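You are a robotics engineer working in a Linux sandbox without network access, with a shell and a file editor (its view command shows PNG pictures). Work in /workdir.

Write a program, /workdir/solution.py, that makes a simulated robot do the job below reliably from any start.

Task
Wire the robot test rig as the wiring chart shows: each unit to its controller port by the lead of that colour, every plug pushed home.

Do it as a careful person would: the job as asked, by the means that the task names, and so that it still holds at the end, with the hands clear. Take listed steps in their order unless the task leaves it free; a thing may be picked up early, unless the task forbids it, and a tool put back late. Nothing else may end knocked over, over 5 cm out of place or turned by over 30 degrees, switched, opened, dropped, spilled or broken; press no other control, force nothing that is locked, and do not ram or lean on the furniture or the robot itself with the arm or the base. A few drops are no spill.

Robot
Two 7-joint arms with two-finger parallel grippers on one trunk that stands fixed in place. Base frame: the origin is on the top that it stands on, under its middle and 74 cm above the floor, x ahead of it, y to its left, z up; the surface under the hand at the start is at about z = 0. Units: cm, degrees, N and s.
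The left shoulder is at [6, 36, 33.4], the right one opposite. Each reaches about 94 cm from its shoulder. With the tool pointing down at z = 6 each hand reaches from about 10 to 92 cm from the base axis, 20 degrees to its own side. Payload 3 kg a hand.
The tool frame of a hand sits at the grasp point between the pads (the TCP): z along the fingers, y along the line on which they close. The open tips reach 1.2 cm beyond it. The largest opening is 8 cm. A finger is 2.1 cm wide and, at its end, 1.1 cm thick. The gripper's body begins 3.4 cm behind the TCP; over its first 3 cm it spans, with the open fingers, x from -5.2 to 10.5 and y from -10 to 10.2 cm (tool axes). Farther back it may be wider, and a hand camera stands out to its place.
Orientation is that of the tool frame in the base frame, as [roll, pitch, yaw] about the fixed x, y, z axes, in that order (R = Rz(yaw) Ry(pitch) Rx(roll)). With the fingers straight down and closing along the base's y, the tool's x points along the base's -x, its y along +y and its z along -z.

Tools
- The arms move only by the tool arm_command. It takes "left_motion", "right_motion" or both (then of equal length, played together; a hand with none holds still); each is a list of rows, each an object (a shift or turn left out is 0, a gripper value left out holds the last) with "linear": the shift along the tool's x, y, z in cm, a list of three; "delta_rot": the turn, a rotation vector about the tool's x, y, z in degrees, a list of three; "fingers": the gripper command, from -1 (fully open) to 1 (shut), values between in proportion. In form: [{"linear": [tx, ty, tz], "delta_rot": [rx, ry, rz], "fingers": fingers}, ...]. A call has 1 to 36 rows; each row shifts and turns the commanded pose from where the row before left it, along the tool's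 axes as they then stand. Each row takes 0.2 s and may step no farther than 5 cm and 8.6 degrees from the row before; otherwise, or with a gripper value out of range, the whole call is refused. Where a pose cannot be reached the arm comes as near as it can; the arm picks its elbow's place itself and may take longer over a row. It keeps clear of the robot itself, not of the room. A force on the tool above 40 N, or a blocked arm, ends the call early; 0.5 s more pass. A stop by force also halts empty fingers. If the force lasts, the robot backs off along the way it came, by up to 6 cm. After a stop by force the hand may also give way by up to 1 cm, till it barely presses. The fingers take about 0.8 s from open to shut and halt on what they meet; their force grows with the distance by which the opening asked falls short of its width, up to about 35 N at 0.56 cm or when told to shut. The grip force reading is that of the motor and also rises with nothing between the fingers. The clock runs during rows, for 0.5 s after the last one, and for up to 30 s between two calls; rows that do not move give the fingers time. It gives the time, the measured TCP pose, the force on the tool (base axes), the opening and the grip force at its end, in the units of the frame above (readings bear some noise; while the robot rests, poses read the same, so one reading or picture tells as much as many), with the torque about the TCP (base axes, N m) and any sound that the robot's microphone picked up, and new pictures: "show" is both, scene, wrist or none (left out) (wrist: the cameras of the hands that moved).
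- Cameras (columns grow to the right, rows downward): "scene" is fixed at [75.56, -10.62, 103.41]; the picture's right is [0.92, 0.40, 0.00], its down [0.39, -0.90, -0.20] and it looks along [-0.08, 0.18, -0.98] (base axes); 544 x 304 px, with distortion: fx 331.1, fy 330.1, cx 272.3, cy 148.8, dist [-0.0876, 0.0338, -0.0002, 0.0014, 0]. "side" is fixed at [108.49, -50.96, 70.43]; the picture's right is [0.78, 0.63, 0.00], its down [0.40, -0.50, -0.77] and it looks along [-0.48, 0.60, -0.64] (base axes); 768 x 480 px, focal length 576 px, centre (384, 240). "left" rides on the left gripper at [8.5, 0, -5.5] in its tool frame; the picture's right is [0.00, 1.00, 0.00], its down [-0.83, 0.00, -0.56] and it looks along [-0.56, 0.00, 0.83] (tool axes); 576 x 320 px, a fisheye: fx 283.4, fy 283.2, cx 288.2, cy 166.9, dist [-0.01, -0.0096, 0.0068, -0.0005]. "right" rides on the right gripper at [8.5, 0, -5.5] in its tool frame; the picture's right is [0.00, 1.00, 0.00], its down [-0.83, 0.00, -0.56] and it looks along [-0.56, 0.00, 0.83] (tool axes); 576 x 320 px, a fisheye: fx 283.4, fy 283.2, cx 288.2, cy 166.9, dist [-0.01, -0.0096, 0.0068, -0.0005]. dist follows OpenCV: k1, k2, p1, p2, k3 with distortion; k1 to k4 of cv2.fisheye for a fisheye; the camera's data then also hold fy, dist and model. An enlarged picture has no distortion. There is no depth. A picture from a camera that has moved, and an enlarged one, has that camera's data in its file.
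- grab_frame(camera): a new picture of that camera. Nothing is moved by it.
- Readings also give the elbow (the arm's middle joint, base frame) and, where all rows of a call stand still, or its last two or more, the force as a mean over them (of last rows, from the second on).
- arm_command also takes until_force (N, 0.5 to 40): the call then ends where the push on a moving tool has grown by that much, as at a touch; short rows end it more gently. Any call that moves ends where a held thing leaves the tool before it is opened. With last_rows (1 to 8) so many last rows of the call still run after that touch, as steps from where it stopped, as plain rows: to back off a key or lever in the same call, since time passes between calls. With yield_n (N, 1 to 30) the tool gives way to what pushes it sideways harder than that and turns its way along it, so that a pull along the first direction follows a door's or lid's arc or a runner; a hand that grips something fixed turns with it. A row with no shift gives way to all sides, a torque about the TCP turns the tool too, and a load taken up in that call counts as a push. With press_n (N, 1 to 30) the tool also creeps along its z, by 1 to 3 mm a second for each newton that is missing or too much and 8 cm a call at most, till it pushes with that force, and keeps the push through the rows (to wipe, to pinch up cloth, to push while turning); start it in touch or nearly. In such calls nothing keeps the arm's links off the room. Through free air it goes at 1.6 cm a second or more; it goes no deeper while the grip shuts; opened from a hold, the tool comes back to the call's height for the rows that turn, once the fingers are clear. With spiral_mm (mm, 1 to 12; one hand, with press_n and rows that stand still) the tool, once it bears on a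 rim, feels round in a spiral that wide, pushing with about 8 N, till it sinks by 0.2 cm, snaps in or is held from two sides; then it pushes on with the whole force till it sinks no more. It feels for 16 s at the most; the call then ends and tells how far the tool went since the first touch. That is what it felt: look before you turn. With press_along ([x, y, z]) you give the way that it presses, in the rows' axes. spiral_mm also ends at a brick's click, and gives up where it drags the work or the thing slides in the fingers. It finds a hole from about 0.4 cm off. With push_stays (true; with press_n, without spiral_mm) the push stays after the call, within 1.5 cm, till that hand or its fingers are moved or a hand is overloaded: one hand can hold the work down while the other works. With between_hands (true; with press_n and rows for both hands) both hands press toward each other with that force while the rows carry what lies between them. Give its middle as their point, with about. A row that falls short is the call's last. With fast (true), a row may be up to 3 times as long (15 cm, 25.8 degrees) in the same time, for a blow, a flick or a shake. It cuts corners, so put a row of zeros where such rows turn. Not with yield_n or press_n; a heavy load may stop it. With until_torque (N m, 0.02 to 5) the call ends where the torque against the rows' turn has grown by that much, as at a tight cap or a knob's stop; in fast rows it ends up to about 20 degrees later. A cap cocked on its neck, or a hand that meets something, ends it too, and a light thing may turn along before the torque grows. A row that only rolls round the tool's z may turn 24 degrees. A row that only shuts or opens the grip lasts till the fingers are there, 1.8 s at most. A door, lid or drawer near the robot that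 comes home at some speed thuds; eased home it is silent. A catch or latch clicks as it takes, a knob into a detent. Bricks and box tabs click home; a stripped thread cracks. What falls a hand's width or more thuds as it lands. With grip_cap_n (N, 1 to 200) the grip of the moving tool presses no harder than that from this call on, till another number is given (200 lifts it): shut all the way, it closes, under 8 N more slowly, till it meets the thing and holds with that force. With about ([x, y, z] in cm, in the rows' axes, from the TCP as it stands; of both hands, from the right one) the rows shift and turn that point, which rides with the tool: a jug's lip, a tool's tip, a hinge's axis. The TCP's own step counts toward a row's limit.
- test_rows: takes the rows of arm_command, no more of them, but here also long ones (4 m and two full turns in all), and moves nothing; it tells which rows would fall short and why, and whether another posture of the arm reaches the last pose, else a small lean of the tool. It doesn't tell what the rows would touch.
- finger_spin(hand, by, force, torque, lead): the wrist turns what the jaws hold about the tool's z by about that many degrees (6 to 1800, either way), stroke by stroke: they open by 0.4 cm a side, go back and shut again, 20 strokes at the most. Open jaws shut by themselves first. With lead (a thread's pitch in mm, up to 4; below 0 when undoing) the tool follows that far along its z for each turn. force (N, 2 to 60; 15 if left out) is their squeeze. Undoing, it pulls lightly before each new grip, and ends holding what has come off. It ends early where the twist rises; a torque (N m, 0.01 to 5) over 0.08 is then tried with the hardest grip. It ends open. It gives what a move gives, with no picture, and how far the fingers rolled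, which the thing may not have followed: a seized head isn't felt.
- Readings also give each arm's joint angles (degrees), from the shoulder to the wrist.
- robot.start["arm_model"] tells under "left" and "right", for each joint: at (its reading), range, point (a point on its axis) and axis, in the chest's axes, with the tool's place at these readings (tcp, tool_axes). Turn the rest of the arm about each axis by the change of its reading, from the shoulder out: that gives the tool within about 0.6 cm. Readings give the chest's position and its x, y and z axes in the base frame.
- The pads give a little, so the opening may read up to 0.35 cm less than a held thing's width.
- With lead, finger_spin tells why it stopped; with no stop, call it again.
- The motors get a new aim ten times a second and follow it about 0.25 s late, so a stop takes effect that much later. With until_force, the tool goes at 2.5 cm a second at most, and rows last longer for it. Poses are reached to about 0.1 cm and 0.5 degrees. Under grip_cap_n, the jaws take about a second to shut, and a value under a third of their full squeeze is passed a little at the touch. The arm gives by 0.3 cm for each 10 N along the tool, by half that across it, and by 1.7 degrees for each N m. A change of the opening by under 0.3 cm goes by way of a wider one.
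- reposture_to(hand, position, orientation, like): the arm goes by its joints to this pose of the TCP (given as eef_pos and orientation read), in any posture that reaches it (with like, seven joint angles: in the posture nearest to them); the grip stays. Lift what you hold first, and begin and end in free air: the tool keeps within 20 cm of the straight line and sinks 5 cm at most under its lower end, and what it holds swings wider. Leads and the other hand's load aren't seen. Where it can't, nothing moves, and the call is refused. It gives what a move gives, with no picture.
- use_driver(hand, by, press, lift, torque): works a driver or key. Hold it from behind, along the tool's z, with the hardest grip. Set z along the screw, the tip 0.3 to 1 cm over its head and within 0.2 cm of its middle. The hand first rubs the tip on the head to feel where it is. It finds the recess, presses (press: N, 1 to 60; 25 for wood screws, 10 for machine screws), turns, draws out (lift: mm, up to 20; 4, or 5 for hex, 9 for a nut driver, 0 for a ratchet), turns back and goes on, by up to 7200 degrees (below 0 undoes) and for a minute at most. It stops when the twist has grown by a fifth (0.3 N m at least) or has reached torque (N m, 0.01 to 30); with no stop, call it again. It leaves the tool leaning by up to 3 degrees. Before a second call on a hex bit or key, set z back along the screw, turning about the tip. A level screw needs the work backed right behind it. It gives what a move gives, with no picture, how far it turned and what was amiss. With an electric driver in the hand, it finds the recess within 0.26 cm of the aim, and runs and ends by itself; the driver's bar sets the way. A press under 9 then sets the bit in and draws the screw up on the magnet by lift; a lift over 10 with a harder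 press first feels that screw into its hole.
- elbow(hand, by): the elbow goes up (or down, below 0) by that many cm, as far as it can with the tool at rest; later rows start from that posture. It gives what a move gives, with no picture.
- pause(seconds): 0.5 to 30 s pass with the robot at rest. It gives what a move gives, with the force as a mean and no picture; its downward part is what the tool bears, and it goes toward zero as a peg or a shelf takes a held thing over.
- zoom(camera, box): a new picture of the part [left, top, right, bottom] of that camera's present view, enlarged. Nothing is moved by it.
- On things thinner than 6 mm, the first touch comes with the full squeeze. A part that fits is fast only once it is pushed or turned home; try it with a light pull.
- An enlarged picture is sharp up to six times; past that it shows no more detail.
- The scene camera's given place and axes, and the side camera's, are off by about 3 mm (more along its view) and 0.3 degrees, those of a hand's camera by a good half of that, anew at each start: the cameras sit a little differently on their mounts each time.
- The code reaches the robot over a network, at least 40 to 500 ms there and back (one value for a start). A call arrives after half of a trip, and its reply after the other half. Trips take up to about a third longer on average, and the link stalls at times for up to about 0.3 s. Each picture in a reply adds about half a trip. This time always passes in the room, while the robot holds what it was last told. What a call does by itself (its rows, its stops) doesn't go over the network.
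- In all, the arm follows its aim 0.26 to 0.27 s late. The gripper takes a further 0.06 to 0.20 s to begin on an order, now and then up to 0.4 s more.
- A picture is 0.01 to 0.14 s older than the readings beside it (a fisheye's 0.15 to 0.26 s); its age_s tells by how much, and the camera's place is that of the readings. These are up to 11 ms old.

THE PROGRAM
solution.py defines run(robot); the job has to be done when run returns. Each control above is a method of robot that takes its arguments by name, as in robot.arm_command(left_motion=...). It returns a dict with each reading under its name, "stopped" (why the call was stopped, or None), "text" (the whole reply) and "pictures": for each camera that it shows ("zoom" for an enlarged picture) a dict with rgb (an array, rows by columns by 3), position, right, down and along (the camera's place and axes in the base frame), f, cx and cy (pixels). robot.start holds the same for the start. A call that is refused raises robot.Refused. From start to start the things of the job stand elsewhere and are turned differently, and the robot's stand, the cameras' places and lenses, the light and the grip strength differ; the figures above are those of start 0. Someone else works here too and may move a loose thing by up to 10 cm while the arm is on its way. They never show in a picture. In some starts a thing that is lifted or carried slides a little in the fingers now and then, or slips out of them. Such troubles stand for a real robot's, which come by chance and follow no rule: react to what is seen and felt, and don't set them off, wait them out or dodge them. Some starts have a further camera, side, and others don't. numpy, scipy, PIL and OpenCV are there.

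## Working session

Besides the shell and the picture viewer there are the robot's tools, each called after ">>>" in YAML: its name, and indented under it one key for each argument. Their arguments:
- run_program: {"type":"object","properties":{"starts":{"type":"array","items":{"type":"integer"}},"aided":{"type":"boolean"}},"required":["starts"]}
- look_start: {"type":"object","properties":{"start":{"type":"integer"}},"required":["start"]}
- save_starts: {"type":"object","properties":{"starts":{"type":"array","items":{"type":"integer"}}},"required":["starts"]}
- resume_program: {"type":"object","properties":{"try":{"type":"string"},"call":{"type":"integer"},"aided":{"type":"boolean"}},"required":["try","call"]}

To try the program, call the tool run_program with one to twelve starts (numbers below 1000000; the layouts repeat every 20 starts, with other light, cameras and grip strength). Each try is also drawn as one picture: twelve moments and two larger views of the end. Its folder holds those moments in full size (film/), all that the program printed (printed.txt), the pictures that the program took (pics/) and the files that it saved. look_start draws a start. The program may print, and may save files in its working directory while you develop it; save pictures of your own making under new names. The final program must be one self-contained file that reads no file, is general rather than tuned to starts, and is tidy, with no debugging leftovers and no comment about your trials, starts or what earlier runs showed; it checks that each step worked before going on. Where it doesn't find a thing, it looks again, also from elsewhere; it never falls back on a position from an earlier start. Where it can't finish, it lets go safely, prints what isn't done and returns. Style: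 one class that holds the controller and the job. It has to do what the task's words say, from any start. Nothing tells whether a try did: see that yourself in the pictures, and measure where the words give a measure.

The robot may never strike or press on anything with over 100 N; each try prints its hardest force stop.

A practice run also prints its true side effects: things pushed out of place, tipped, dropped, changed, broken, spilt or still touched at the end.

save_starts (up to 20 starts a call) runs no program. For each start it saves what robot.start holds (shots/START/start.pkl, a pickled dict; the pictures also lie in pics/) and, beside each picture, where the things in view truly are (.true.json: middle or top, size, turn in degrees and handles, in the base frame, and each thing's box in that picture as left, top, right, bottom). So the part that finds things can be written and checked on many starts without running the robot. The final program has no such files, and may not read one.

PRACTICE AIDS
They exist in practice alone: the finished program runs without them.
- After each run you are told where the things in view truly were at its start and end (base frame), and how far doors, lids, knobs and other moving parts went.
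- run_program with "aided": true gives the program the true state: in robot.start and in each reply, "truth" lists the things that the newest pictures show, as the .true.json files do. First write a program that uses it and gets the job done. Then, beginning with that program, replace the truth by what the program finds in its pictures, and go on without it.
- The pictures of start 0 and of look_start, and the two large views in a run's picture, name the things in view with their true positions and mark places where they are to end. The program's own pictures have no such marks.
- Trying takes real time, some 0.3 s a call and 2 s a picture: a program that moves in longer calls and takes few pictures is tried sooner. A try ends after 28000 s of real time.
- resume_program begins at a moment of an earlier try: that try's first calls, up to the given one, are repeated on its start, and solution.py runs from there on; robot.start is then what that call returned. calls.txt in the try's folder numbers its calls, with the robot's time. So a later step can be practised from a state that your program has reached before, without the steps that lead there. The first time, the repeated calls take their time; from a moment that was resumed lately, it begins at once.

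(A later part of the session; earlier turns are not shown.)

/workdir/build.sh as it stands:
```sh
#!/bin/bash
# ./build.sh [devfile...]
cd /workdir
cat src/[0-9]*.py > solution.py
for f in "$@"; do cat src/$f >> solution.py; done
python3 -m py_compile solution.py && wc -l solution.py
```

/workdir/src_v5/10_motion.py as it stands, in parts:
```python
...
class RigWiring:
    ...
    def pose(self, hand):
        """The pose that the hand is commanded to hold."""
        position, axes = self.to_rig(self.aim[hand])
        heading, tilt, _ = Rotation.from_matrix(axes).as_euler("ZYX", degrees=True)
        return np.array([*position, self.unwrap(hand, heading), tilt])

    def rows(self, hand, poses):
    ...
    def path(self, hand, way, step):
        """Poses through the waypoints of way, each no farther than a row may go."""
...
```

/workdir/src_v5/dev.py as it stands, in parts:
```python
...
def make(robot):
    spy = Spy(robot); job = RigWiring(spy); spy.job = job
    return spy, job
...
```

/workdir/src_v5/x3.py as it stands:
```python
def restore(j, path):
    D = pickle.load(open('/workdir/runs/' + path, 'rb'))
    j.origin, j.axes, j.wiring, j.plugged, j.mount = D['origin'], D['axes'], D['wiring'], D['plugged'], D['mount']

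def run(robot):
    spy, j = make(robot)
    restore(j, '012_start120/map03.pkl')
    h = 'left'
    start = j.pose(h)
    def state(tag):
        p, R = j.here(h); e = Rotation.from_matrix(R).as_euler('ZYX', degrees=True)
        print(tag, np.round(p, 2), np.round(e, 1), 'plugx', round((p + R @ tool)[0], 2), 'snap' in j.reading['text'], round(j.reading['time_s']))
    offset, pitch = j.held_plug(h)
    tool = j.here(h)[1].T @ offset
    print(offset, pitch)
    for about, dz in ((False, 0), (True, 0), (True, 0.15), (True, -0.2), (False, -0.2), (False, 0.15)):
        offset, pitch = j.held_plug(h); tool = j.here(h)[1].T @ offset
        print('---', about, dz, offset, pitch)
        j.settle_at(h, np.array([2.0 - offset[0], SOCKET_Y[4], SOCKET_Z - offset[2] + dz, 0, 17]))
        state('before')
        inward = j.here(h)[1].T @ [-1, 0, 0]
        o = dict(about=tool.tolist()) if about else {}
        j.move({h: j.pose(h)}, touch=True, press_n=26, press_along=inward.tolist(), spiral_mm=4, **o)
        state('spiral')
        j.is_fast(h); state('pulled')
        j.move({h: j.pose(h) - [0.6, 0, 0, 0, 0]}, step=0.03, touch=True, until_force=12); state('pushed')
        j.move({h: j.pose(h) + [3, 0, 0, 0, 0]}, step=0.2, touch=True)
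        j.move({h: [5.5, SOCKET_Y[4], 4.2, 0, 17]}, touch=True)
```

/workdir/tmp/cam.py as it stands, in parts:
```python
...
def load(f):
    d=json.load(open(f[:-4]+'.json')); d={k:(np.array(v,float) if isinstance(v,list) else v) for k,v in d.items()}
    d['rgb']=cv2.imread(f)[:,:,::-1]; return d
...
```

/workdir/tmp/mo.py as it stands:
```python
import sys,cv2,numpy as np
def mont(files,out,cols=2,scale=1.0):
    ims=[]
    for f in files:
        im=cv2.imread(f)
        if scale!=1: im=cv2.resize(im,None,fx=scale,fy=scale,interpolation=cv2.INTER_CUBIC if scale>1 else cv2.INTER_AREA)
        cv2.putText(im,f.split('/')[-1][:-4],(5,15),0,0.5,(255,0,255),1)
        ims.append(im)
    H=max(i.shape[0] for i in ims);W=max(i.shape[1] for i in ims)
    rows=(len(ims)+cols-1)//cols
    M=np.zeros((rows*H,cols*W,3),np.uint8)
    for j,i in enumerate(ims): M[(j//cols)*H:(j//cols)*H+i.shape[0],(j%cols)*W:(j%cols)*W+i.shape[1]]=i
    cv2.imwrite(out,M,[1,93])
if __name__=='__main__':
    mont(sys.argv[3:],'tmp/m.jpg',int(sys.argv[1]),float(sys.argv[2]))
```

>>> run_program:
  starts: [143,153,149,150,155,158,141,144,146,147,151,152]

```text
start 143: the program ran to its end; ended at 1285 s after 414 calls; force stops 0; side effects: none; picture: runs/016_start143/film.png
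truly, at the start (base frame, cm): red lead middle [64.6, 12.2, 0.3]; red plug middle [53.3, 11.0, 0.7], turned 81.0 degrees; red plug middle [54.2, 16.8, 0.7], turned 81.0 degrees; yellow lead middle [71.0, -12.3, 0.3]; yellow plug middle [59.7, -12.4, 0.7], turned 76.0 degrees; yellow plug middle [61.1, -6.8, 0.7], turned 76.0 degrees; blue lead middle [70.5, 28.0, 0.4]; blue plug middle [59.7, 22.4, 0.7], turned 106.0 degrees; blue plug middle [60.1, 27.2, 0.7], turned 117.0 degrees; white lead middle [60.6, 0.3, 0.3]; white plug middle [52.5, -7.9, 0.7], turned 121.0 degrees; white plug middle [49.5, -2.9, 0.7], turned 121.0 degrees; green lead middle [64.4, 34.6, 0.4]; green plug middle [53.6, 34.0, 0.6], turned 76.0 degrees; green plug middle [54.0, 39.7, 0.7], turned 77.0 degrees; purple lead middle [68.0, -24.9, 0.3]
truly, at the end (base frame, cm): red lead middle [56.8, -12.5, 1.5]; red plug middle [47.3, -23.6, 2.9], turned 89.0 degrees; red plug middle [47.3, -1.5, 2.8], turned 90.0 degrees; yellow lead middle [57.0, -5.0, 1.4]; yellow plug middle [47.3, -15.8, 2.8], turned 90.0 degrees; yellow plug middle [47.3, 5.3, 2.8], turned 89.0 degrees; blue lead middle [57.2, 2.1, 1.6]; blue plug middle [47.1, -8.0, 2.8], turned 91.0 degrees; blue plug middle [47.1, 12.1, 2.8], turned 90.0 degrees; white lead middle [57.1, 12.0, 1.2]; white plug middle [47.1, 1.9, 2.8], turned 90.0 degrees; white plug middle [47.1, 22.0, 2.8], turned 90.0 degrees; green lead middle [57.0, 19.2, 1.7]; green plug middle [47.3, 8.7, 2.8], turned 90.0 degrees; green plug middle [47.3, 29.8, 2.8], turned 90.0 degrees; purple lead middle [56.8, 26.6, 1.4]
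All twelve plugs are home.
plugged 12 maps 21

start 153: the program ran to its end; ended at 1162 s after 417 calls; force stops 0; side effects: none; picture: runs/016_start153/film.png
truly, at the start (base frame, cm): red lead middle [68.6, 7.7, 0.3]; red plug middle [57.5, 5.5, 0.7], turned 87.0 degrees; red plug middle [57.8, 11.3, 0.7], turned 86.0 degrees; yellow lead middle [63.9, -19.0, 0.3]; yellow plug middle [52.7, -20.6, 0.7], turned 83.0 degrees; yellow plug middle [53.4, -14.9, 0.7], turned 83.0 degrees; blue lead middle [58.9, 3.7, 0.3]; blue plug middle [48.2, 7.9, 0.7], turned 54.0 degrees; blue plug middle [51.6, 12.6, 0.7], turned 54.0 degrees; white lead middle [60.7, -5.6, 0.3]; white plug middle [49.2, -5.5, 0.7], turned 75.0 degrees; white plug middle [50.7, 0.1, 0.7], turned 75.0 degrees; green lead middle [64.6, 26.6, 0.3]; green plug middle [53.4, 25.2, 0.7], turned 82.0 degrees; green plug middle [54.2, 30.9, 0.7], turned 82.0 degrees; purple lead middle [63.3, -32.5, 0.3]
truly, at the end (base frame, cm): red lead middle [56.8, -17.5, 1.6]; red plug middle [47.3, -28.6, 2.8], turned 90.0 degrees; red plug middle [47.3, -6.5, 2.8], turned 90.0 degrees; yellow lead middle [57.0, -10.3, 1.3]; yellow plug middle [47.4, -20.8, 2.8], turned 90.0 degrees; yellow plug middle [47.3, 0.3, 2.8], turned 89.0 degrees; blue lead middle [57.1, -3.0, 1.5]; blue plug middle [47.1, -13.0, 2.8], turned 90.0 degrees; blue plug middle [47.1, 7.1, 2.8], turned 90.0 degrees; white lead middle [57.1, 7.0, 1.4]; white plug middle [47.1, -3.1, 2.8], turned 91.0 degrees; white plug middle [47.1, 17.0, 2.8], turned 90.0 degrees; green lead middle [57.0, 14.3, 1.3]; green plug middle [47.3, 3.7, 2.8], turned 91.0 degrees; green plug middle [47.3, 24.8, 2.8], turned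 90.0 degrees; purple lead middle [56.9, 21.5, 1.6]
All twelve plugs are home.
plugged 12 maps 21

start 149: the program ran to its end; ended at 1672 s after 530 calls; force stops 0; side effects: none; picture: runs/016_start149/film.png
truly, at the start (base frame, cm): red lead middle [61.2, 25.8, 0.3]; red plug middle [50.9, 21.3, 0.7], turned 98.0 degrees; red plug middle [50.0, 27.1, 0.7], turned 98.0 degrees; yellow lead middle [66.9, 3.9, 0.3]; yellow plug middle [58.3, -3.5, 0.7], turned 116.0 degrees; yellow plug middle [55.8, 1.8, 0.7], turned 116.0 degrees; blue lead middle [68.2, 36.0, 0.3]; blue plug middle [58.3, 30.2, 0.7], turned 106.0 degrees; blue plug middle [56.7, 35.8, 0.7], turned 106.0 degrees; white lead middle [63.0, 12.9, 0.3]; white plug middle [51.6, 10.9, 0.7], turned 85.0 degrees; white plug middle [52.1, 16.7, 0.7], turned 85.0 degrees; green lead middle [59.5, 46.9, 0.3]; green plug middle [48.2, 46.8, 0.7], turned 75.0 degrees; green plug middle [49.7, 52.4, 0.7], turned 75.0 degrees; purple lead middle [68.2, -9.0, 0.3]
truly, at the end (base frame, cm): red lead middle [56.8, -2.5, 1.5]; red plug middle [47.3, -13.6, 2.8], turned 90.0 degrees; red plug middle [47.3, 8.5, 2.8], turned 90.0 degrees; yellow lead middle [57.0, 4.8, 1.3]; yellow plug middle [47.3, -5.8, 2.8], turned 91.0 degrees; yellow plug middle [47.3, 15.3, 2.8], turned 89.0 degrees; blue lead middle [57.1, 12.3, 1.5]; blue plug middle [47.1, 2.0, 2.8], turned 90.0 degrees; blue plug middle [47.1, 22.1, 2.8], turned 90.0 degrees; white lead middle [57.1, 21.9, 1.3]; white plug middle [47.1, 11.9, 2.8], turned 90.0 degrees; white plug middle [47.1, 32.0, 2.8], turned 90.0 degrees; green lead middle [57.0, 29.2, 1.5]; green plug middle [47.3, 18.7, 2.8], turned 90.0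 degrees; green plug middle [47.3, 39.8, 2.8], turned 90.0 degrees; purple lead middle [56.8, 36.5, 1.5]
All twelve plugs are home.
plugged 12 maps 27

start 150: the program ran to its end; ended at 1343 s after 460 calls; force stops 0; side effects: none; picture: runs/016_start150/film.png
truly, at the start (base frame, cm): red lead middle [64.0, 24.8, 0.3]; red plug middle [53.0, 22.1, 0.7], turned 89.0 degrees; red plug middle [53.1, 27.9, 0.7], turned 89.0 degrees; yellow lead middle [62.3, 4.1, 0.3]; yellow plug middle [52.0, -0.6, 0.7], turned 100.0 degrees; yellow plug middle [51.0, 5.1, 0.7], turned 100.0 degrees; blue lead middle [63.3, 33.3, 0.3]; blue plug middle [51.8, 33.4, 0.7], turned 75.0 degrees; blue plug middle [53.3, 39.0, 0.7], turned 75.0 degrees; white lead middle [56.9, 15.9, 0.3]; white plug middle [46.8, 10.4, 0.7], turned 103.0 degrees; white plug middle [45.4, 16.1, 0.7], turned 103.0 degrees; green lead middle [56.2, 39.2, 0.4]; green plug middle [45.0, 40.4, 0.7], turned 69.0 degrees; green plug middle [47.0, 45.9, 0.7], turned 69.0 degrees; purple lead middle [65.0, -7.8, 0.3]
truly, at the end (base frame, cm): red lead middle [51.8, -2.6, 1.5]; red plug middle [42.3, -13.6, 2.8], turned 90.0 degrees; red plug middle [42.3, 8.5, 2.8], turned 90.0 degrees; yellow lead middle [52.0, 4.7, 1.3]; yellow plug middle [42.3, -5.8, 2.8], turned 90.0 degrees; yellow plug middle [42.3, 15.3, 2.8], turned 89.0 degrees; blue lead middle [52.1, 12.2, 1.7]; blue plug middle [42.1, 2.0, 2.8], turned 90.0 degrees; blue plug middle [42.1, 22.1, 2.8], turned 90.0 degrees; white lead middle [52.1, 22.0, 1.4]; white plug middle [42.1, 11.9, 2.8], turned 90.0 degrees; white plug middle [42.1, 32.0, 2.8], turned 90.0 degrees; green lead middle [52.0, 29.3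, 1.4]; green plug middle [42.3, 18.7, 2.8], turned 90.0 degrees; green plug middle [42.3, 39.8, 2.8], turned 90.0 degrees; purple lead middle [51.8, 36.6, 1.5]
All twelve plugs are home.
plugged 12 maps 24

start 155: the program ran to its end; ended at 1339 s after 456 calls; force stops 0; side effects: none; picture: runs/016_start155/film.png
truly, at the start (base frame, cm): red lead middle [58.8, 9.7, 0.3]; red plug middle [49.4, 3.5, 0.7], turned 109.0 degrees; red plug middle [47.5, 9.0, 0.7], turned 109.0 degrees; yellow lead middle [53.8, -20.6, 0.4]; yellow plug middle [43.8, -16.8, 0.6], turned 54.0 degrees; yellow plug middle [46.2, -11.6, 0.7], turned 53.0 degrees; blue lead middle [61.1, 23.2, 0.3]; blue plug middle [51.1, 17.4, 0.7], turned 105.0 degrees; blue plug middle [49.6, 23.0, 0.7], turned 105.0 degrees; white lead middle [51.3, 1.7, 0.3]; white plug middle [42.8, -1.3, 0.7], turned 123.0 degrees; white plug middle [39.7, 3.6, 0.7], turned 122.0 degrees; green lead middle [59.3, 31.9, 0.3]; green plug middle [48.1, 30.3, 0.7], turned 83.0 degrees; green plug middle [48.8, 36.1, 0.7], turned 83.0 degrees; purple lead middle [55.7, -29.4, 0.5]
truly, at the end (base frame, cm): red lead middle [46.8, -17.6, 1.4]; red plug middle [37.3, -28.6, 2.8], turned 91.0 degrees; red plug middle [37.3, -6.5, 2.8], turned 89.0 degrees; yellow lead middle [47.0, -10.2, 1.6]; yellow plug middle [37.3, -20.8, 2.8], turned 91.0 degrees; yellow plug middle [37.3, 0.3, 2.8], turned 90.0 degrees; blue lead middle [47.1, -2.9, 1.5]; blue plug middle [37.1, -13.0, 2.8], turned 90.0 degrees; blue plug middle [37.1, 7.1, 2.8], turned 90.0 degrees; white lead middle [46.2, 5.2, 1.4]; white plug middle [37.1, -3.1, 2.8], turned 91.0 degrees; white plug middle [37.1,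 17.0, 2.8], turned 90.0 degrees; green lead middle [47.0, 14.2, 1.4]; green plug middle [37.3, 3.7, 2.8], turned 90.0 degrees; green plug middle [37.3, 24.8, 2.8], turned 90.0 degrees; purple lead middle [46.8, 21.5, 1.7]
All twelve plugs are home.
plugged 12 maps 21

start 158: the program ran to its end; ended at 1348 s after 456 calls; force stops 0; side effects: none; picture: runs/016_start158/film.png
truly, at the start (base frame, cm): red lead middle [60.7, 3.0, 0.4]; red plug middle [49.1, 3.9, 0.7], turned 69.0 degrees; red plug middle [51.7, 9.3, 0.6], turned 74.0 degrees; yellow lead middle [60.6, -12.9, 0.3]; yellow plug middle [49.9, -16.4, 0.7], turned 93.0 degrees; yellow plug middle [49.6, -10.6, 0.7], turned 93.0 degrees; blue lead middle [68.0, 17.2, 0.3]; blue plug middle [56.6, 18.5, 0.7], turned 69.0 degrees; blue plug middle [58.7, 23.9, 0.7], turned 69.0 degrees; white lead middle [64.1, -0.1, 0.3]; white plug middle [54.5, -6.6, 0.7], turned 109.0 degrees; white plug middle [52.8, -1.0, 0.7], turned 107.0 degrees; green lead middle [62.0, 30.6, 0.3]; green plug middle [51.3, 27.2, 0.7], turned 92.0 degrees; green plug middle [51.0, 33.0, 0.7], turned 92.0 degrees; purple lead middle [60.9, -26.0, 0.3]
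truly, at the end (base frame, cm): red lead middle [56.8, -17.6, 1.5]; red plug middle [47.3, -28.6, 2.8], turned 90.0 degrees; red plug middle [47.3, -6.5, 2.8], turned 89.0 degrees; yellow lead middle [57.0, -10.4, 1.3]; yellow plug middle [47.3, -20.8, 2.8], turned 90.0 degrees; yellow plug middle [47.3, 0.3, 2.8], turned 89.0 degrees; blue lead middle [57.1, -3.0, 1.4]; blue plug middle [47.1, -13.0, 2.8], turned 90.0 degrees; blue plug middle [47.1, 7.1, 2.8], turned 90.0 degrees; white lead middle [57.2, 7.1, 1.7]; white plug middle [47.1, -3.1, 2.8], turned 91.0 degrees; white plug middle [47.1, 17.0, 2.8], turned 90.0 degrees; green lead middle [57.0, 14.2, 1.5]; green plug middle [47.4, 3.7, 2.9], turned 91.0 degrees; green plug middle [47.3, 24.8, 2.8], turned 90.0 degrees; purple lead middle [56.8, 21.5, 1.5]
All twelve plugs are home.
plugged 12 maps 24

start 141: the program ran to its end; ended at 1333 s after 438 calls; force stops 0; side effects: none; picture: runs/016_start141/film.png
truly, at the start (base frame, cm): red lead middle [56.0, 4.5, 0.3]; red plug middle [45.1, 1.6, 0.7], turned 90.0 degrees; red plug middle [45.1, 7.4, 0.7], turned 90.0 degrees; yellow lead middle [64.8, -21.8, 0.3]; yellow plug middle [54.2, -25.5, 0.7], turned 94.0 degrees; yellow plug middle [53.7, -19.7, 0.7], turned 94.0 degrees; blue lead middle [56.1, 16.9, 0.3]; blue plug middle [46.2, 11.0, 0.7], turned 106.0 degrees; blue plug middle [44.6, 16.6, 0.7], turned 106.0 degrees; white lead middle [55.5, -17.6, 0.3]; white plug middle [44.0, -20.8, 0.7], turned 67.0 degrees; white plug middle [46.3, -15.5, 0.7], turned 67.0 degrees; green lead middle [62.3, 25.7, 0.3]; green plug middle [51.7, 21.9, 0.7], turned 95.0 degrees; green plug middle [51.2, 27.7, 0.7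], turned 95.0 degrees; purple lead middle [64.6, -37.4, 0.3]
truly, at the end (base frame, cm): red lead middle [51.8, -22.5, 1.5]; red plug middle [42.3, -33.6, 2.8], turned 90.0 degrees; red plug middle [42.3, -11.5, 2.8], turned 90.0 degrees; yellow lead middle [52.0, -15.4, 1.4]; yellow plug middle [42.3, -25.8, 2.8], turned 90.0 degrees; yellow plug middle [42.3, -4.7, 2.8], turned 89.0 degrees; blue lead middle [52.1, -7.9, 1.3]; blue plug middle [42.1, -18.0, 2.8], turned 90.0 degrees; blue plug middle [42.1, 2.1, 2.8], turned 90.0 degrees; white lead middle [51.6, 3.3, 1.7]; white plug middle [42.1, -8.1, 2.8], turned 90.0 degrees; white plug middle [42.1, 12.0, 2.8], turned 89.0 degrees; green lead middle [52.0, 9.1, 1.4]; green plug middle [42.3, -1.3, 2.8], turned 90.0 degrees; green plug middle [42.3, 19.8, 2.8], turned 89.0 degrees; purple lead middle [51.8, 16.5, 1.5]
All twelve plugs are home.
plugged 12 maps 21

start 144: the program ran to its end; ended at 1212 s after 439 calls; force stops 0; side effects: none; picture: runs/016_start144/film.png
truly, at the start (base frame, cm): red lead middle [61.2, 11.1, 0.3]; red plug middle [50.4, 7.7, 0.7], turned 93.0 degrees; red plug middle [50.2, 13.5, 0.7], turned 93.0 degrees; yellow lead middle [62.9, -21.5, 0.4]; yellow plug middle [51.9, -19.4, 0.6], turned 64.0 degrees; yellow plug middle [54.2, -14.1, 0.7], turned 65.0 degrees; blue lead middle [61.3, 22.8, 0.4]; blue plug middle [50.0, 18.9, 0.6], turned 99.0 degrees; blue plug middle [50.5, 24.9, 0.7], turned 97.0 degrees; white lead middle [67.3, -3.3, 0.3]; white plug middle [55.8, -4.2, 0.7], turned 80.0 degrees; white plug middle [56.8, 1.5, 0.7], turned 80.0 degrees; green lead middle [70.2, 27.4, 0.3]; green plug middle [58.9, 26.8, 0.7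], turned 76.0 degrees; green plug middle [60.5, 33.6, 0.7], turned 73.0 degrees; purple lead middle [64.5, -24.0, 0.5]
truly, at the end (base frame, cm): red lead middle [56.8, -17.7, 1.4]; red plug middle [47.3, -28.6, 2.8], turned 90.0 degrees; red plug middle [47.3, -6.5, 2.8], turned 90.0 degrees; yellow lead middle [57.0, -10.3, 1.6]; yellow plug middle [47.3, -20.8, 2.8], turned 90.0 degrees; yellow plug middle [47.3, 0.3, 2.8], turned 90.0 degrees; blue lead middle [57.1, -2.9, 1.4]; blue plug middle [47.1, -13.0, 2.8], turned 90.0 degrees; blue plug middle [47.1, 7.1, 2.8], turned 90.0 degrees; white lead middle [57.1, 6.9, 1.3]; white plug middle [47.1, -3.1, 2.8], turned 90.0 degrees; white plug middle [47.1, 17.0, 2.8], turned 90.0 degrees; green lead middle [57.0, 14.3, 1.5]; green plug middle [47.3, 3.7, 2.8], turned 90.0 degrees; green plug middle [47.3, 24.8, 2.8], turned 90.0 degrees; purple lead middle [56.8, 21.6, 1.8]
All twelve plugs are home.
plugged 12 maps 21

start 146: the program ran to its end; ended at 1772 s after 650 calls; force stops 0; side effects: none; picture: runs/016_start146/film.png
truly, at the start (base frame, cm): red lead middle [71.1, -0.1, 0.4]; red plug middle [60.8, -3.7, 0.7], turned 93.0 degrees; red plug middle [59.8, 1.8, 0.7], turned 95.0 degrees; yellow lead middle [65.5, -22.1, 0.4]; yellow plug middle [54.4, -24.8, 0.7], turned 88.0 degrees; yellow plug middle [54.8, -19.1, 0.7], turned 89.0 degrees; blue lead middle [61.5, 6.2, 0.3]; blue plug middle [51.3, 0.3, 0.7], turned 100.0 degrees; blue plug middle [50.4, 6.0, 0.7], turned 100.0 degrees; white lead middle [60.4, -4.0, 0.3]; white plug middle [50.6, -10.2, 0.7], turned 108.0 degrees; white plug middle [48.9, -4.6, 0.7], turned 107.0 degrees; green lead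 middle [65.4, 26.9, 0.3]; green plug middle [54.2, 25.9, 0.7], turned 80.0 degrees; green plug middle [55.2, 31.6, 0.7], turned 80.0 degrees; purple lead middle [67.2, -25.5, 0.4]
truly, at the end (base frame, cm): red lead middle [56.9, -22.5, 1.6]; red plug middle [47.3, -33.6, 2.8], turned 90.0 degrees; red plug middle [47.3, -11.5, 2.8], turned 90.0 degrees; yellow lead middle [56.8, -16.7, 1.5]; yellow plug middle [47.4, -25.8, 2.9], turned 91.0 degrees; yellow plug middle [47.3, -4.7, 2.8], turned 89.0 degrees; blue lead middle [57.0, -7.5, 1.3]; blue plug middle [47.1, -18.0, 2.8], turned 90.0 degrees; blue plug middle [47.1, 2.1, 2.8], turned 89.0 degrees; white lead middle [57.1, 1.9, 1.6]; white plug middle [47.1, -8.1, 2.8], turned 90.0 degrees; white plug middle [47.1, 12.0, 2.8], turned 90.0 degrees; green lead middle [56.9, 9.3, 1.3]; green plug middle [47.3, -1.3, 2.8], turned 91.0 degrees; green plug middle [47.3, 19.8, 2.8], turned 90.0 degrees; purple lead middle [56.4, 16.7, 2.0]
All twelve plugs are home.
plugged 12 maps 36

start 147: the program ran to its end; ended at 1131 s after 399 calls; force stops 0; side effects: none; picture: runs/016_start147/film.png
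truly, at the start (base frame, cm): red lead middle [51.3, 5.8, 0.3]; red plug middle [40.0, 6.2, 0.7], turned 73.0 degrees; red plug middle [41.7, 11.8, 0.7], turned 73.0 degrees; yellow lead middle [53.0, -13.0, 0.3]; yellow plug middle [43.5, -18.6, 0.7], turned 101.0 degrees; yellow plug middle [41.5, -13.0, 0.7], turned 106.0 degrees; blue lead middle [58.1, 15.8, 0.3]; blue plug middle [46.9, 18.0, 0.7], turned 64.0 degrees; blue plug middle [49.4, 23.2, 0.7], turned 64.0 degrees; white lead middle [56.9, -10.5, 0.4]; white plug middle [45.7, -7.3, 0.7], turned 63.0 degrees; white plug middle [49.0, -2.4, 0.7], turned 61.0 degrees; green lead middle [50.4, 30.6, 0.3]; green plug middle [40.2, 25.7, 0.7], turned 100.0 degrees; green plug middle [39.2, 31.4, 0.7], turned 100.0 degrees; purple lead middle [61.5, -27.1, 0.3]
truly, at the end (base frame, cm): red lead middle [46.8, -17.7, 1.6]; red plug middle [37.3, -28.6, 2.8], turned 90.0 degrees; red plug middle [37.3, -6.5, 2.8], turned 89.0 degrees; yellow lead middle [47.0, -10.1, 1.4]; yellow plug middle [37.3, -20.8, 2.8], turned 90.0 degrees; yellow plug middle [37.3, 0.3, 2.8], turned 90.0 degrees; blue lead middle [47.1, -2.8, 1.4]; blue plug middle [37.1, -13.0, 2.8], turned 91.0 degrees; blue plug middle [37.1, 7.1, 2.8], turned 90.0 degrees; white lead middle [47.1, 7.0, 1.3]; white plug middle [37.1, -3.1, 2.8], turned 90.0 degrees; white plug middle [37.1, 17.0, 2.8], turned 90.0 degrees; green lead middle [47.0, 14.2, 1.6]; green plug middle [37.4, 3.7, 2.9], turned 90.0 degrees; green plug middle [37.3, 24.8, 2.8], turned 89.0 degrees; purple lead middle [46.9, 21.3, 1.5]
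All twelve plugs are home.
plugged 12 maps 19

start 151: the program ran to its end; ended at 1252 s after 461 calls; force stops 0; side effects: none; picture: runs/016_start151/film.png
truly, at the start (base frame, cm): red lead middle [59.0, -2.5, 0.3]; red plug middle [47.7, -2.2, 0.7], turned 74.0 degrees; red plug middle [49.1, 2.3, 0.7], turned 81.0 degrees; yellow lead middle [65.5, -12.5, 0.2]; yellow plug middle [54.7, -15.9, 0.7], turned 93.0 degrees; yellow plug middle [54.5, -10.1, 0.7], turned 93.0 degrees; blue lead middle [53.7, 6.0, 0.3]; blue plug middle [42.2, 5.8, 0.7], turned 78.0 degrees; blue plug middle [43.6, 11.4, 0.7], turned 76.0 degrees; white lead middle [55.4, -13.2, 0.5]; white plug middle [44.1, -11.9, 0.7], turned 68.0 degrees; white plug middle [46.2, -6.5, 0.7], turned 68.0 degrees; green lead middle [56.6, 30.0, 0.3]; green plug middle [47.9, 22.8, 0.7], turned 115.0 degrees; green plug middle [45.4, 28.1, 0.7], turned 115.0 degrees; purple lead middle [64.4, -23.8, 0.3]
truly, at the end (base frame, cm): red lead middle [46.8, -22.6, 1.4]; red plug middle [37.3, -33.6, 2.8], turned 90.0 degrees; red plug middle [37.3, -11.5, 2.8], turned 89.0 degrees; yellow lead middle [47.0, -15.2, 1.6]; yellow plug middle [37.3, -25.8, 2.8], turned 91.0 degrees; yellow plug middle [37.3, -4.7, 2.8], turned 90.0 degrees; blue lead middle [47.1, -7.8, 1.5]; blue plug middle [37.1, -18.0, 2.8], turned 90.0 degrees; blue plug middle [37.1, 2.1, 2.8], turned 90.0 degrees; white lead middle [47.1, 1.8, 1.4]; white plug middle [37.1, -8.1, 2.8], turned 90.0 degrees; white plug middle [37.1, 12.0, 2.8], turned 89.0 degrees; green lead middle [47.0, 9.1, 1.3]; green plug middle [37.3, -1.3, 2.8], turned 90.0 degrees; green plug middle [37.3, 19.8, 2.8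], turned 89.0 degrees; purple lead middle [46.8, 16.3, 1.5]
All twelve plugs are home.
plugged 12 maps 23

start 152: the program ran to its end; ended at 1149 s after 397 calls; force stops 0; side effects: none; picture: runs/016_start152/film.png
truly, at the start (base frame, cm): red lead middle [50.0, -4.4, 0.4]; red plug middle [39.3, -1.6, 0.7], turned 62.0 degrees; red plug middle [41.8, 3.5, 0.7], turned 60.0 degrees; yellow lead middle [52.0, -21.4, 0.3]; yellow plug middle [41.1, -24.4, 0.7], turned 91.0 degrees; yellow plug middle [41.1, -18.6, 0.7], turned 91.0 degrees; blue lead middle [52.1, 9.2, 0.3]; blue plug middle [41.0, 12.2, 0.7], turned 60.0 degrees; blue plug middle [43.9, 17.2, 0.7], turned 60.0 degrees; white lead middle [57.7, -5.4, 0.4]; white plug middle [47.4, -9.4, 0.7], turned 95.0 degrees; white plug middle [46.0, -4.5, 1.1], turned 99.0 degrees; green lead middle [58.5, 29.0, 0.3]; green plug middle [48.0, 24.9, 0.7], turned 96.0 degrees; green plug middle [47.3, 30.7, 0.7], turned 96.0 degrees; purple lead middle [54.2, -37.8, 0.3]
truly, at the end (base frame, cm): red lead middle [46.8, -22.7, 1.6]; red plug middle [37.3, -33.6, 2.8], turned 90.0 degrees; red plug middle [37.3, -11.5, 2.8], turned 89.0 degrees; yellow lead middle [47.0, -15.2, 1.3]; yellow plug middle [37.3, -25.8, 2.8], turned 91.0 degrees; yellow plug middle [37.4, -4.7, 2.9], turned 90.0 degrees; blue lead middle [47.1, -8.2, 1.5]; blue plug middle [37.1, -18.0, 2.8], turned 90.0 degrees; blue plug middle [37.1, 2.1, 2.8], turned 89.0 degrees; white lead middle [47.2, 1.9, 1.6]; white plug middle [37.1, -8.1, 2.8], turned 90.0 degrees; white plug middle [37.1, 12.0, 2.8], turned 89.0 degrees; green lead middle [46.9, 9.2, 1.3]; green plug middle [37.3, -1.3, 2.8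], turned 90.0 degrees; green plug middle [37.3, 19.8, 2.8], turned 90.0 degrees; purple lead middle [46.8, 16.6, 1.5]
All twelve plugs are home.
plugged 12 maps 20
```

```bash
cd /workdir; for s in 143 153 149 150 155 158 141 144 146 147 151 152; do python3 tmp/ev.py runs/016_start$s | grep -E "^runs|!!|\*\*|NOSNAP|shift" | cut -c1-190;  python3 tmp/ev.py runs/016_start$s | tail -1 | python3 -c "
import sys
t=sys.stdin.read().split(' ',1)[1].split(';'); v=[x.split() for x in t]
print('  gaps',' '.join(x[2] for x in v),' minsharp',min(float(x[3]) for x in v))"; done; python3 tmp/mo.py 3 .55 $(for s in 143 153 149 150 155 158 141 144 146 147 151 152; do ls runs/016_start$s/map*.png | tail -1; done)
```

```text
runs/016_start143
11 purple [20 -27 104] [29 -25 106] layout 9 L 20 [21 29 17] !!row 9 (left hand): the held thing left the tool
  gaps 0.02 -0.01 0.0 -0.04 0.09 0.07 0.01 0.01 0.0 0.02 -0.05 -0.05  minsharp 0.82
runs/016_start153
6 yellow second 5 [22 -15 -90] snap !!seat adopt white 4 None False
13 purple second 8 [26 17 100] snap !!seat adopt blue 7 None False
  gaps None None -0.06 -0.03 -0.04 -0.06 0.03 -0.04 -0.05 -0.02 -0.04 0.04 0.0 -0.01  minsharp 0.28
runs/016_start149
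  gaps -0.01 -0.01 0.03 0.04 0.06 0.08 0.01 0.03 -0.02 0.01 -0.0 -0.02  minsharp 0.81
runs/016_start150
1 yellow [9 -17 10] [8 -12 10] layout 3 L 20 [17 -30 -30] !!the arm fell short
7 red [10 5 -0] [10 10 -0] layout 11 L 20 [21 -32 -35] !!the arm fell short
10 red second 3 [25 -6 -104] snap0.08 !!seat adopt green 10 None False
15 green second 6 [16 2 65] shift 10 L 7 [22 8 111]
  gaps None -0.02 -0.05 0.0 -0.01 0.01 -0.01 -0.0 -0.05 -0.03 0.02 -0.02 -0.01  minsharp 0.44
runs/016_start155
12 blue second 2 [22 -9 87] held-1.51,-0.72,15.8 NOSNAP0.83 held-1.77,-0.87,15.6 NOSNAP0.8 held-1.77,-0.86,15.2 NOSNAP0.77 !!the plug did not go in
20 purple second 8 [24 17 97] snap-0.01 NOSNAP0.45 !!seat all_home blue 2 0.13358001571663136 True
  gaps -0.04 -0.05 0.13 -0.03 0.02 0.01 -0.03 -0.07 -0.02 0.02 -0.04 0.02 -0.03  minsharp 0.82
runs/016_start158
  gaps 0.05 -0.02 -0.02 -0.02 -0.04 0.03 0.03 0.02 0.02 0.03 -0.03 -0.03  minsharp 0.78
runs/016_start141
  gaps 0.01 0.01 -0.03 -0.03 -0.02 -0.03 -0.07 0.03 0.0 0.03 -0.07 -0.05  minsharp 0.77
runs/016_start144
 !!seat adopt white 9 None False
1 white [8 -5 -10] [9 -0 -7] layout 3 R 20 [17 -17 -35] !!seat adopt white 9 None False
2 white [20 0 -84] [13 1 -81] snap !!seat adopt white 9 None False
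  gaps None None None -0.02 -0.03 -0.05 -0.04 -0.01 0.03 0.02 0.01 -0.01 -0.02 -0.04 -0.06  minsharp 0.36
runs/016_start146
14 purple [20 -2 -79] [9 -10 -79] layout 6 L 20 [20 36 215] !!the cable is no longer there
17 purple [11 -13 -124] [16 -10 -99] layout 999 pull 999 pull 27 R 12 [18 -22 -109] !!the fingers came down on something
18 purple [11 -13 -123] [17 -10 -109] layout 999 pull 999 pull 34 R 15 [18 -25 -91] !!the grip missed
19 purple [11 -13 -119] [17 -10 -105] layout 999 pull 999 pull 34 R 13 [17 -23 -101] !!the grip missed
26 red second 3 [23 -11 -92] shift 14 R 6 [23 -21 -109]
  gaps -0.05 0.04 -0.03 -0.01 0.01 0.04 -0.0 -0.06 -0.02 -0.03 -0.01 -0.06  minsharp 0.81
runs/016_start147
6 blue second 2 [24 -6 102] snap !!seat adopt green 10 None False
  gaps None -0.06 -0.09 -0.03 -0.01 0.02 0.0 -0.04 -0.02 -0.01 0.03 0.02 0.01  minsharp 0.43
runs/016_start151
  gaps 0.01 -0.02 -0.05 -0.03 -0.0 -0.05 -0.04 0.0 -0.03 0.03 0.0 -0.04  minsharp 0.8
runs/016_start152
  gaps -0.09 -0.0 -0.03 -0.05 0.03 0.05 0.06 -0.06 -0.04 -0.01 -0.04 -0.02  minsharp 0.76
```

View /workdir/tmp/m.jpg

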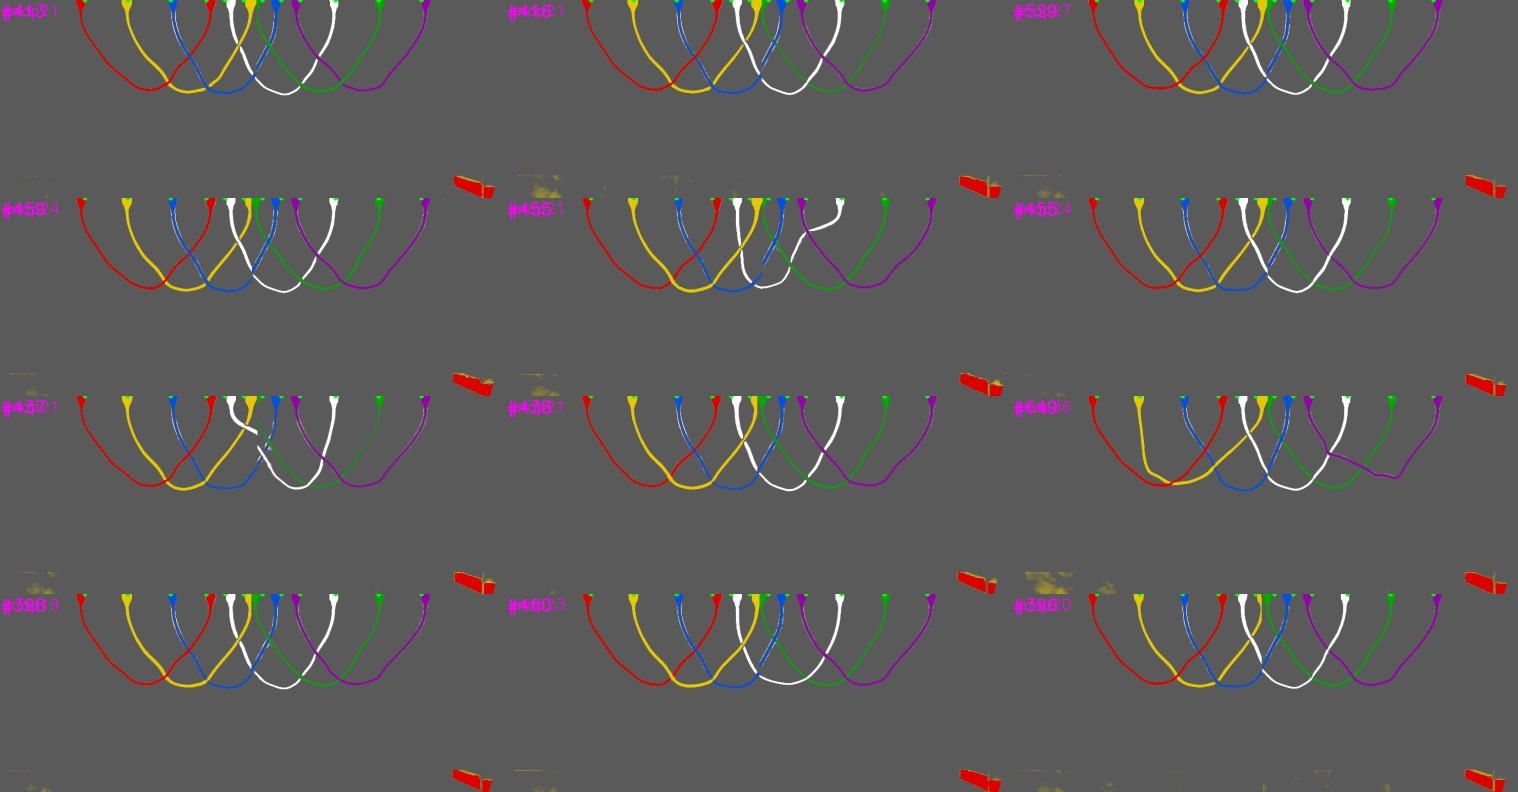

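```bash
cd /workdir && grep -B3 -A2 "fell short" runs/016_start150/log.txt | cut -c1-250; python3 tmp/ev.py runs/016_start146 | sed -n '13,37p' | cut -c1-170; python3 tmp/mo.py 3 .55 runs/016_start146/map{13,14,15,16,17,19,20,27,28,29,30,31}.png
```

```text
#31 t=71 l5 [ 28.76 -13.     1.28  70.02  -0.1 ] err[ 0.05 -0.04 -0.37] F[0.5, 0.4, 0.0] w1.59 {'until_force': 4} 
#32 t=73 l2 [ 28.8  -12.9    1.29  70.02  -0.1 ] err[ 0.08  0.07 -0.02] F[-0.3, -1.7, -1.0] w0.31  
#33 t=93 l36 [ 18.1  -23.43  12.93 -30.28  -0.1 ] err[-10.64 -10.48  11.62] F[0.9, -0.5, 0.2] w0.3 {'until_force': 5} 
TROUBLE the arm fell short
#34 t=94 l2 [ 18.12 -23.45  12.95 -30.28  -0.1 ] err[ 0.02 -0.02  0.02] F[-0.7, -0.6, -0.4] w0.3 {'until_force': 5} 
#35 t=96 l12 [ 18.2  -23.3    9.77 -30.28  -0.1 ] err[ 0.1   0.13 -3.16] F[0.4, -0.9, 0.6] w0.3 {'until_force': 5} 
--
#138 t=392 l6 [30.01  6.35  1.26 45.32 -0.1 ] err[ 0.01  0.01 -0.42] F[0.3, -0.3, 0.9] w1.61 {'until_force': 4} 
#139 t=393 l2 [30.01  6.35  1.26 45.32 -0.1 ] err[ 0.01  0.01 -0.  ] F[-0.9, -0.1, 1.2] w0.32  
#140 t=416 l36 [ 22.63 -20.91  16.75 -34.98   0.  ] err[ -7.38 -27.26  15.49] F[0.2, -1.0, -0.3] w0.32 {'until_force': 5} 
TROUBLE the arm fell short
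#141 t=416 l2 [ 22.65 -20.94  16.86 -34.98   0.  ] err[ 0.02 -0.03  0.11] F[1.0, -0.1, 0.9] w0.32 {'until_force': 5} 
#142 t=420 l16 [ 22.82 -20.87  10.97 -34.98   0.  ] err[ 0.19  0.05 -5.81] F[-0.6, -0.4, 1.3] w0.32 {'until_force': 5} 
12 yellow [28 -19 -115] [18 -16 -107] held-1.53,-0.96,14.0 snap
13 yellow second 5 [28 -18 -114] snap
14 purple [20 -2 -79] [9 -10 -79] layout 6 L 20 [20 36 215] !!the cable is no longer there
15 purple [20 -1 -79] [9 -10 -81] layout 999 pull -3 pull 47 R 10 [18 -16 -93]
16 purple [10 -10 -79] [18 -5 -80] layout 999 pull 23 pull -4 R 11 [15 -21 -94]
17 purple [11 -13 -124] [16 -10 -99] layout 999 pull 999 pull 27 R 12 [18 -22 -109] !!the fingers came down on something
18 purple [11 -13 -123] [17 -10 -109] layout 999 pull 999 pull 34 R 15 [18 -25 -91] !!the grip missed
19 purple [11 -13 -119] [17 -10 -105] layout 999 pull 999 pull 34 R 13 [17 -23 -101] !!the grip missed
20 purple [11 -13 -116] [17 -10 -118] layout 999 pull 999 pull -3 R 15 [20 -24 -100]
21 red [12 4 4] [13 -0 3] layout 27 L 17 [19 7 205]
22 red [33 15 -149] [32 17 -162] layout 11 R 18 [19 -36 -155]
23 red [26 -20 -107] [19 -16 -102] swing 15 R 15 [16 -31 -112]
24 red [19 -16 -91] [26 -20 -114] swing 16 layout 14 R 21 [20 -28 -28]
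25 red [17 -8 -86] [23 -11 -82] snap
26 red second 3 [23 -11 -92] shift 14 R 6 [23 -21 -109]
27 red second 3 [25 -15 -105] snap
28 white [3 -7 16] [1 -1 19] layout 3 L 21 [20 22 163]
29 white [27 3 101] [20 3 103] snap
30 white second 4 [27 3 108] snap
31 purple [22 -11 -109] [5 -14 -59] layout 26 R 22 [21 4 33]
32 purple [23 -14 78] [21 -11 83] layout 5 L 19 [21 36 35]
33 purple [17 19 95] [19 20 67] swing 7 swing 3 L 5 [26 23 94]
34 purple [17 19 89] [26 18 95] held-1.72,-1.04,-7.3 snap
35 purple second 8 [15 19 87] snap
t=1772 0 r -0.05 0.84; 1 y 0.04 0.88; 2 b -0.03 0.85; 3 r -0.01 0.82; 4 w 0.01 0.93; 5 y 0.04 0.9; 6 g -0.0 0.81; 7 b -0.06 0.86; 8 p -0.02 0.82; 9 w -0.03 0.84; 10 g -0.
```

View /workdir/tmp/m.jpg

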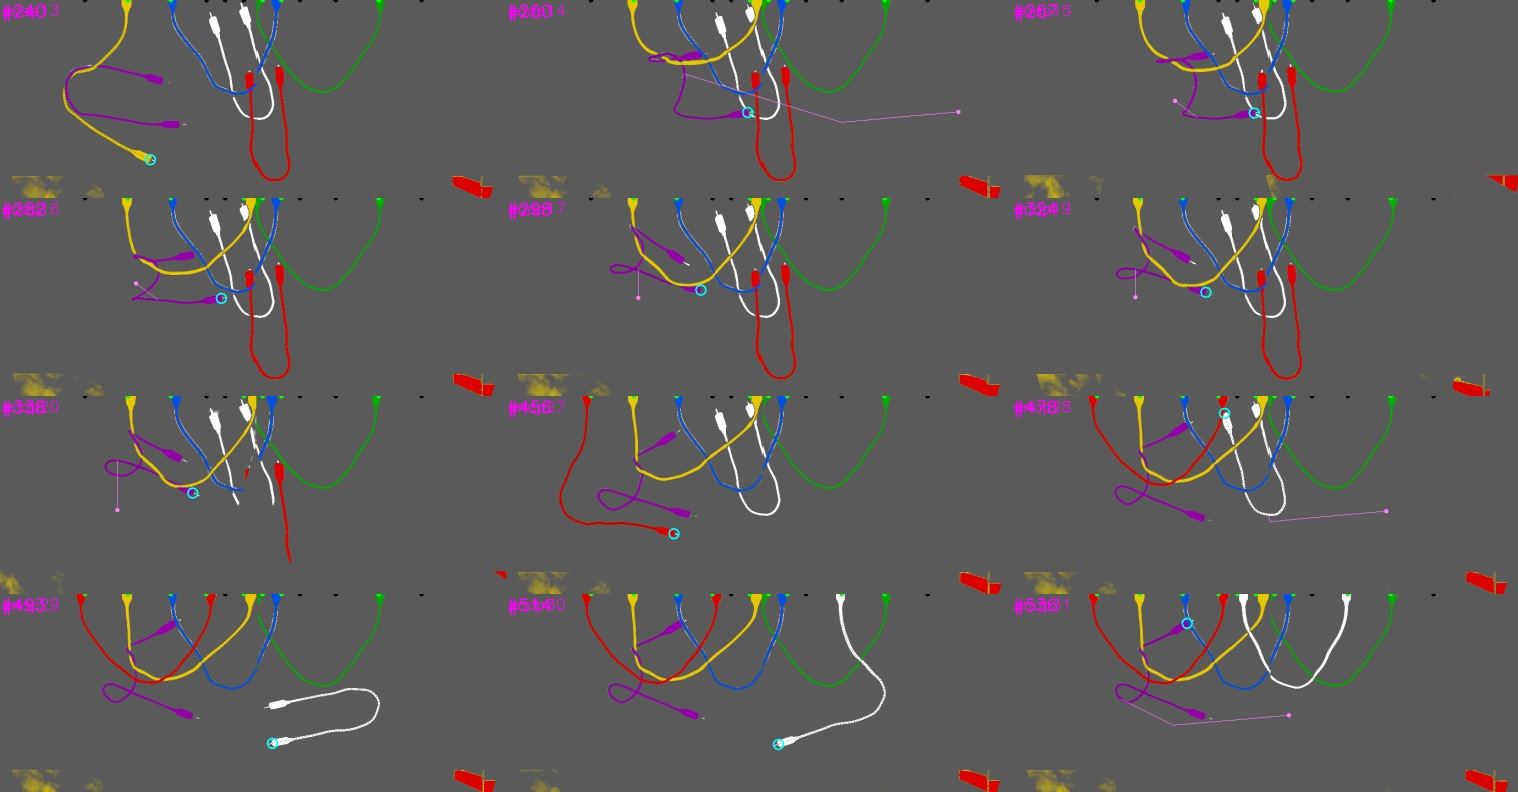

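```bash
cd /workdir && python3 - <<'E'
s=open('src/x3.py').read()
a=s.index("def run(robot)")
s=s[:a]+'''def run(robot):
    spy, j = make(robot)
    restore(j, '016_start150/map01.pkl')
    print(robot.start['text'][:1200])
    h = 'left'
    p = j.pose(h); print(p)
    r = robot.test_rows(left_motion=j.rows(h, j.path(h, [17.5, -30, 2.2, -30, 0], 2.5)))
    print(r['text'][:1500])
'''
open('src/x6.py','w').write(s)
E
./build.sh dev.py x6.py; python3 - <<'E'
import pickle
d=pickle.load(open('/workdir/shots/3/start.pkl','rb'))
print([ (x['range']) for x in d['arm_model']['left']['joints']] if 'joints' in d['arm_model']['left'] else d['arm_model']['left'])
E
```

```text
1297 solution.py
{'at': [6.34, -9.39, 5.12, 135.26, 1.03, 54.1, 10.79], 'range': [[-164.0, 164.0], [-99.0, 99.0], [-164.0, 164.0], [6.0, 174.0], [-164.0, 164.0], [-33.0, 179.0], [-209.0, 119.0]], 'point': [[6.0, 36.0, 0.0], [6.0, 36.0, 0.0], [0.87, 36.57, 31.18], [8.85, 34.94, 32.52], [44.13, 28.06, 16.69], [44.13, 28.06, 16.69], [52.77, 26.42, 5.99]], 'axis': [[0.0, 0.0, -1.0], [0.1105, 0.9939, 0.0], [0.1622, -0.018, -0.9866], [0.1976, 0.9802, 0.0146], [-0.7957, 0.1517, 0.5864], [0.1873, 0.9823, 0.0], [0.0, 0.0, 1.0]], 'slides': [False, False, False, False, False, False, False], 'tcp': [52.77, 26.42, -4.01], 'tool_axes': [[-1.0, 0.0, 0.0], [0.0, 1.0, 0.0], [0.0, 0.0, -1.0]]}
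```

>>> resume_program:
  try: "016_start150"
  call: 33

```text
start 150: the program ran to its end; ended at 93 s after 1 calls; force stops 0; side effects: rig yellow lead is still touched; picture: runs/017_start150/film.png
truly, at the start (base frame, cm): red lead middle [64.0, 24.8, 0.3]; red plug middle [53.0, 22.1, 0.7], turned 89.0 degrees; red plug middle [53.1, 27.9, 0.7], turned 89.0 degrees; yellow lead middle [62.3, 4.1, 0.3]; yellow plug middle [52.0, -0.6, 0.7], turned 100.0 degrees; yellow plug middle [51.0, 5.1, 0.7], turned 100.0 degrees; blue lead middle [63.3, 33.3, 0.3]; blue plug middle [51.8, 33.4, 0.7], turned 75.0 degrees; blue plug middle [53.3, 39.0, 0.7], turned 75.0 degrees; white lead middle [56.9, 15.9, 0.3]; white plug middle [46.8, 10.4, 0.7], turned 103.0 degrees; white plug middle [45.4, 16.1, 0.7], turned 103.0 degrees; green lead middle [56.2, 39.2, 0.4]; green plug middle [45.0, 40.4, 0.7], turned 69.0 degrees; green plug middle [47.0, 45.9, 0.7], turned 69.0 degrees; purple lead middle [65.0, -7.8, 0.3]
truly, at the end (base frame, cm): red lead middle [64.0, 24.8, 0.3]; red plug middle [53.0, 22.1, 0.7], turned 89.0 degrees; red plug middle [53.1, 27.9, 0.7], turned 89.0 degrees; yellow lead middle [59.7, -2.1, 6.6]; yellow plug middle [55.2, 7.2, 1.1], turned -14.0 degrees; yellow plug middle [63.7, 6.5, 1.0], turned -8.0 degrees; blue lead middle [63.3, 33.3, 0.3]; blue plug middle [51.8, 33.4, 0.7], turned 75.0 degrees; blue plug middle [53.3, 39.0, 0.7], turned 75.0 degrees; white lead middle [56.9, 15.9, 0.3]; white plug middle [46.8, 10.4, 0.7], turned 103.0 degrees; white plug middle [45.4, 16.1, 0.7], turned 103.0 degrees; green lead middle [56.2, 39.2, 0.4]; green plug middle [45.0, 40.4, 0.7], turned 69.0 degrees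; green plug middle [47.0, 45.9, 0.7], turned 69.0 degrees; purple lead middle [65.0, -7.8, 0.3]
time_s: 92.4
left_eef_pos: [59.13, -6.41, 12.91]
left_orientation: [179.9, 0.2, -30.4]
left_force: [-0.3, -0.1, 0.0]
left_wrist_torque: [0.01, 0.02, 0.01]
left_width: 0.3
left_finger_force: 22.1
left_joint angles: [163.8, -89.2, -90.4, 90.7, -89.1, 89.7, -135.9]
left_elbow: [38.57, 37.03, 33.82]
left hand out of reach, approached as far as the arm can: row 34 (row 34: joint 1 at its end (1 is at the shoulder); short by 1.4 cm and 0.0 degrees)
right_eef_pos: [44.88, -59.03, 30.07]
right_orientation: [-180.0, -9.9, -0.1]
right_force: [0.1, -1.0, 0.3]
right_wrist_torque: [0.0, 0.02, 0.02]
right_width: 7.99
right_finger_force: 0.0
right_joint angles: [2.9, -22.1, -34.5, 145.5, -10.5, 44.8, -203.5]
right_elbow: [0.55, -41.02, 65.42]
left joints allow a turn about the tool's z of: [70.0, -250.0]
chest position: [0.01, 0.01, 33.38]
chest axes: [[1.0, 0.0, 0.0], [0.0, 1.0, 0.0], [0.0, 0.0, 1.0]]
[ 18.13 -23.45  12.91 -30.38   0.2 ]
left hand would fall short: row 1, 2, 3, 4, 5, 6 (row 1: joint 1 at its end (1 is at the shoulder); short by 2.0 cm and 0.0 degrees; another posture of the arm reaches the last pose)
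```

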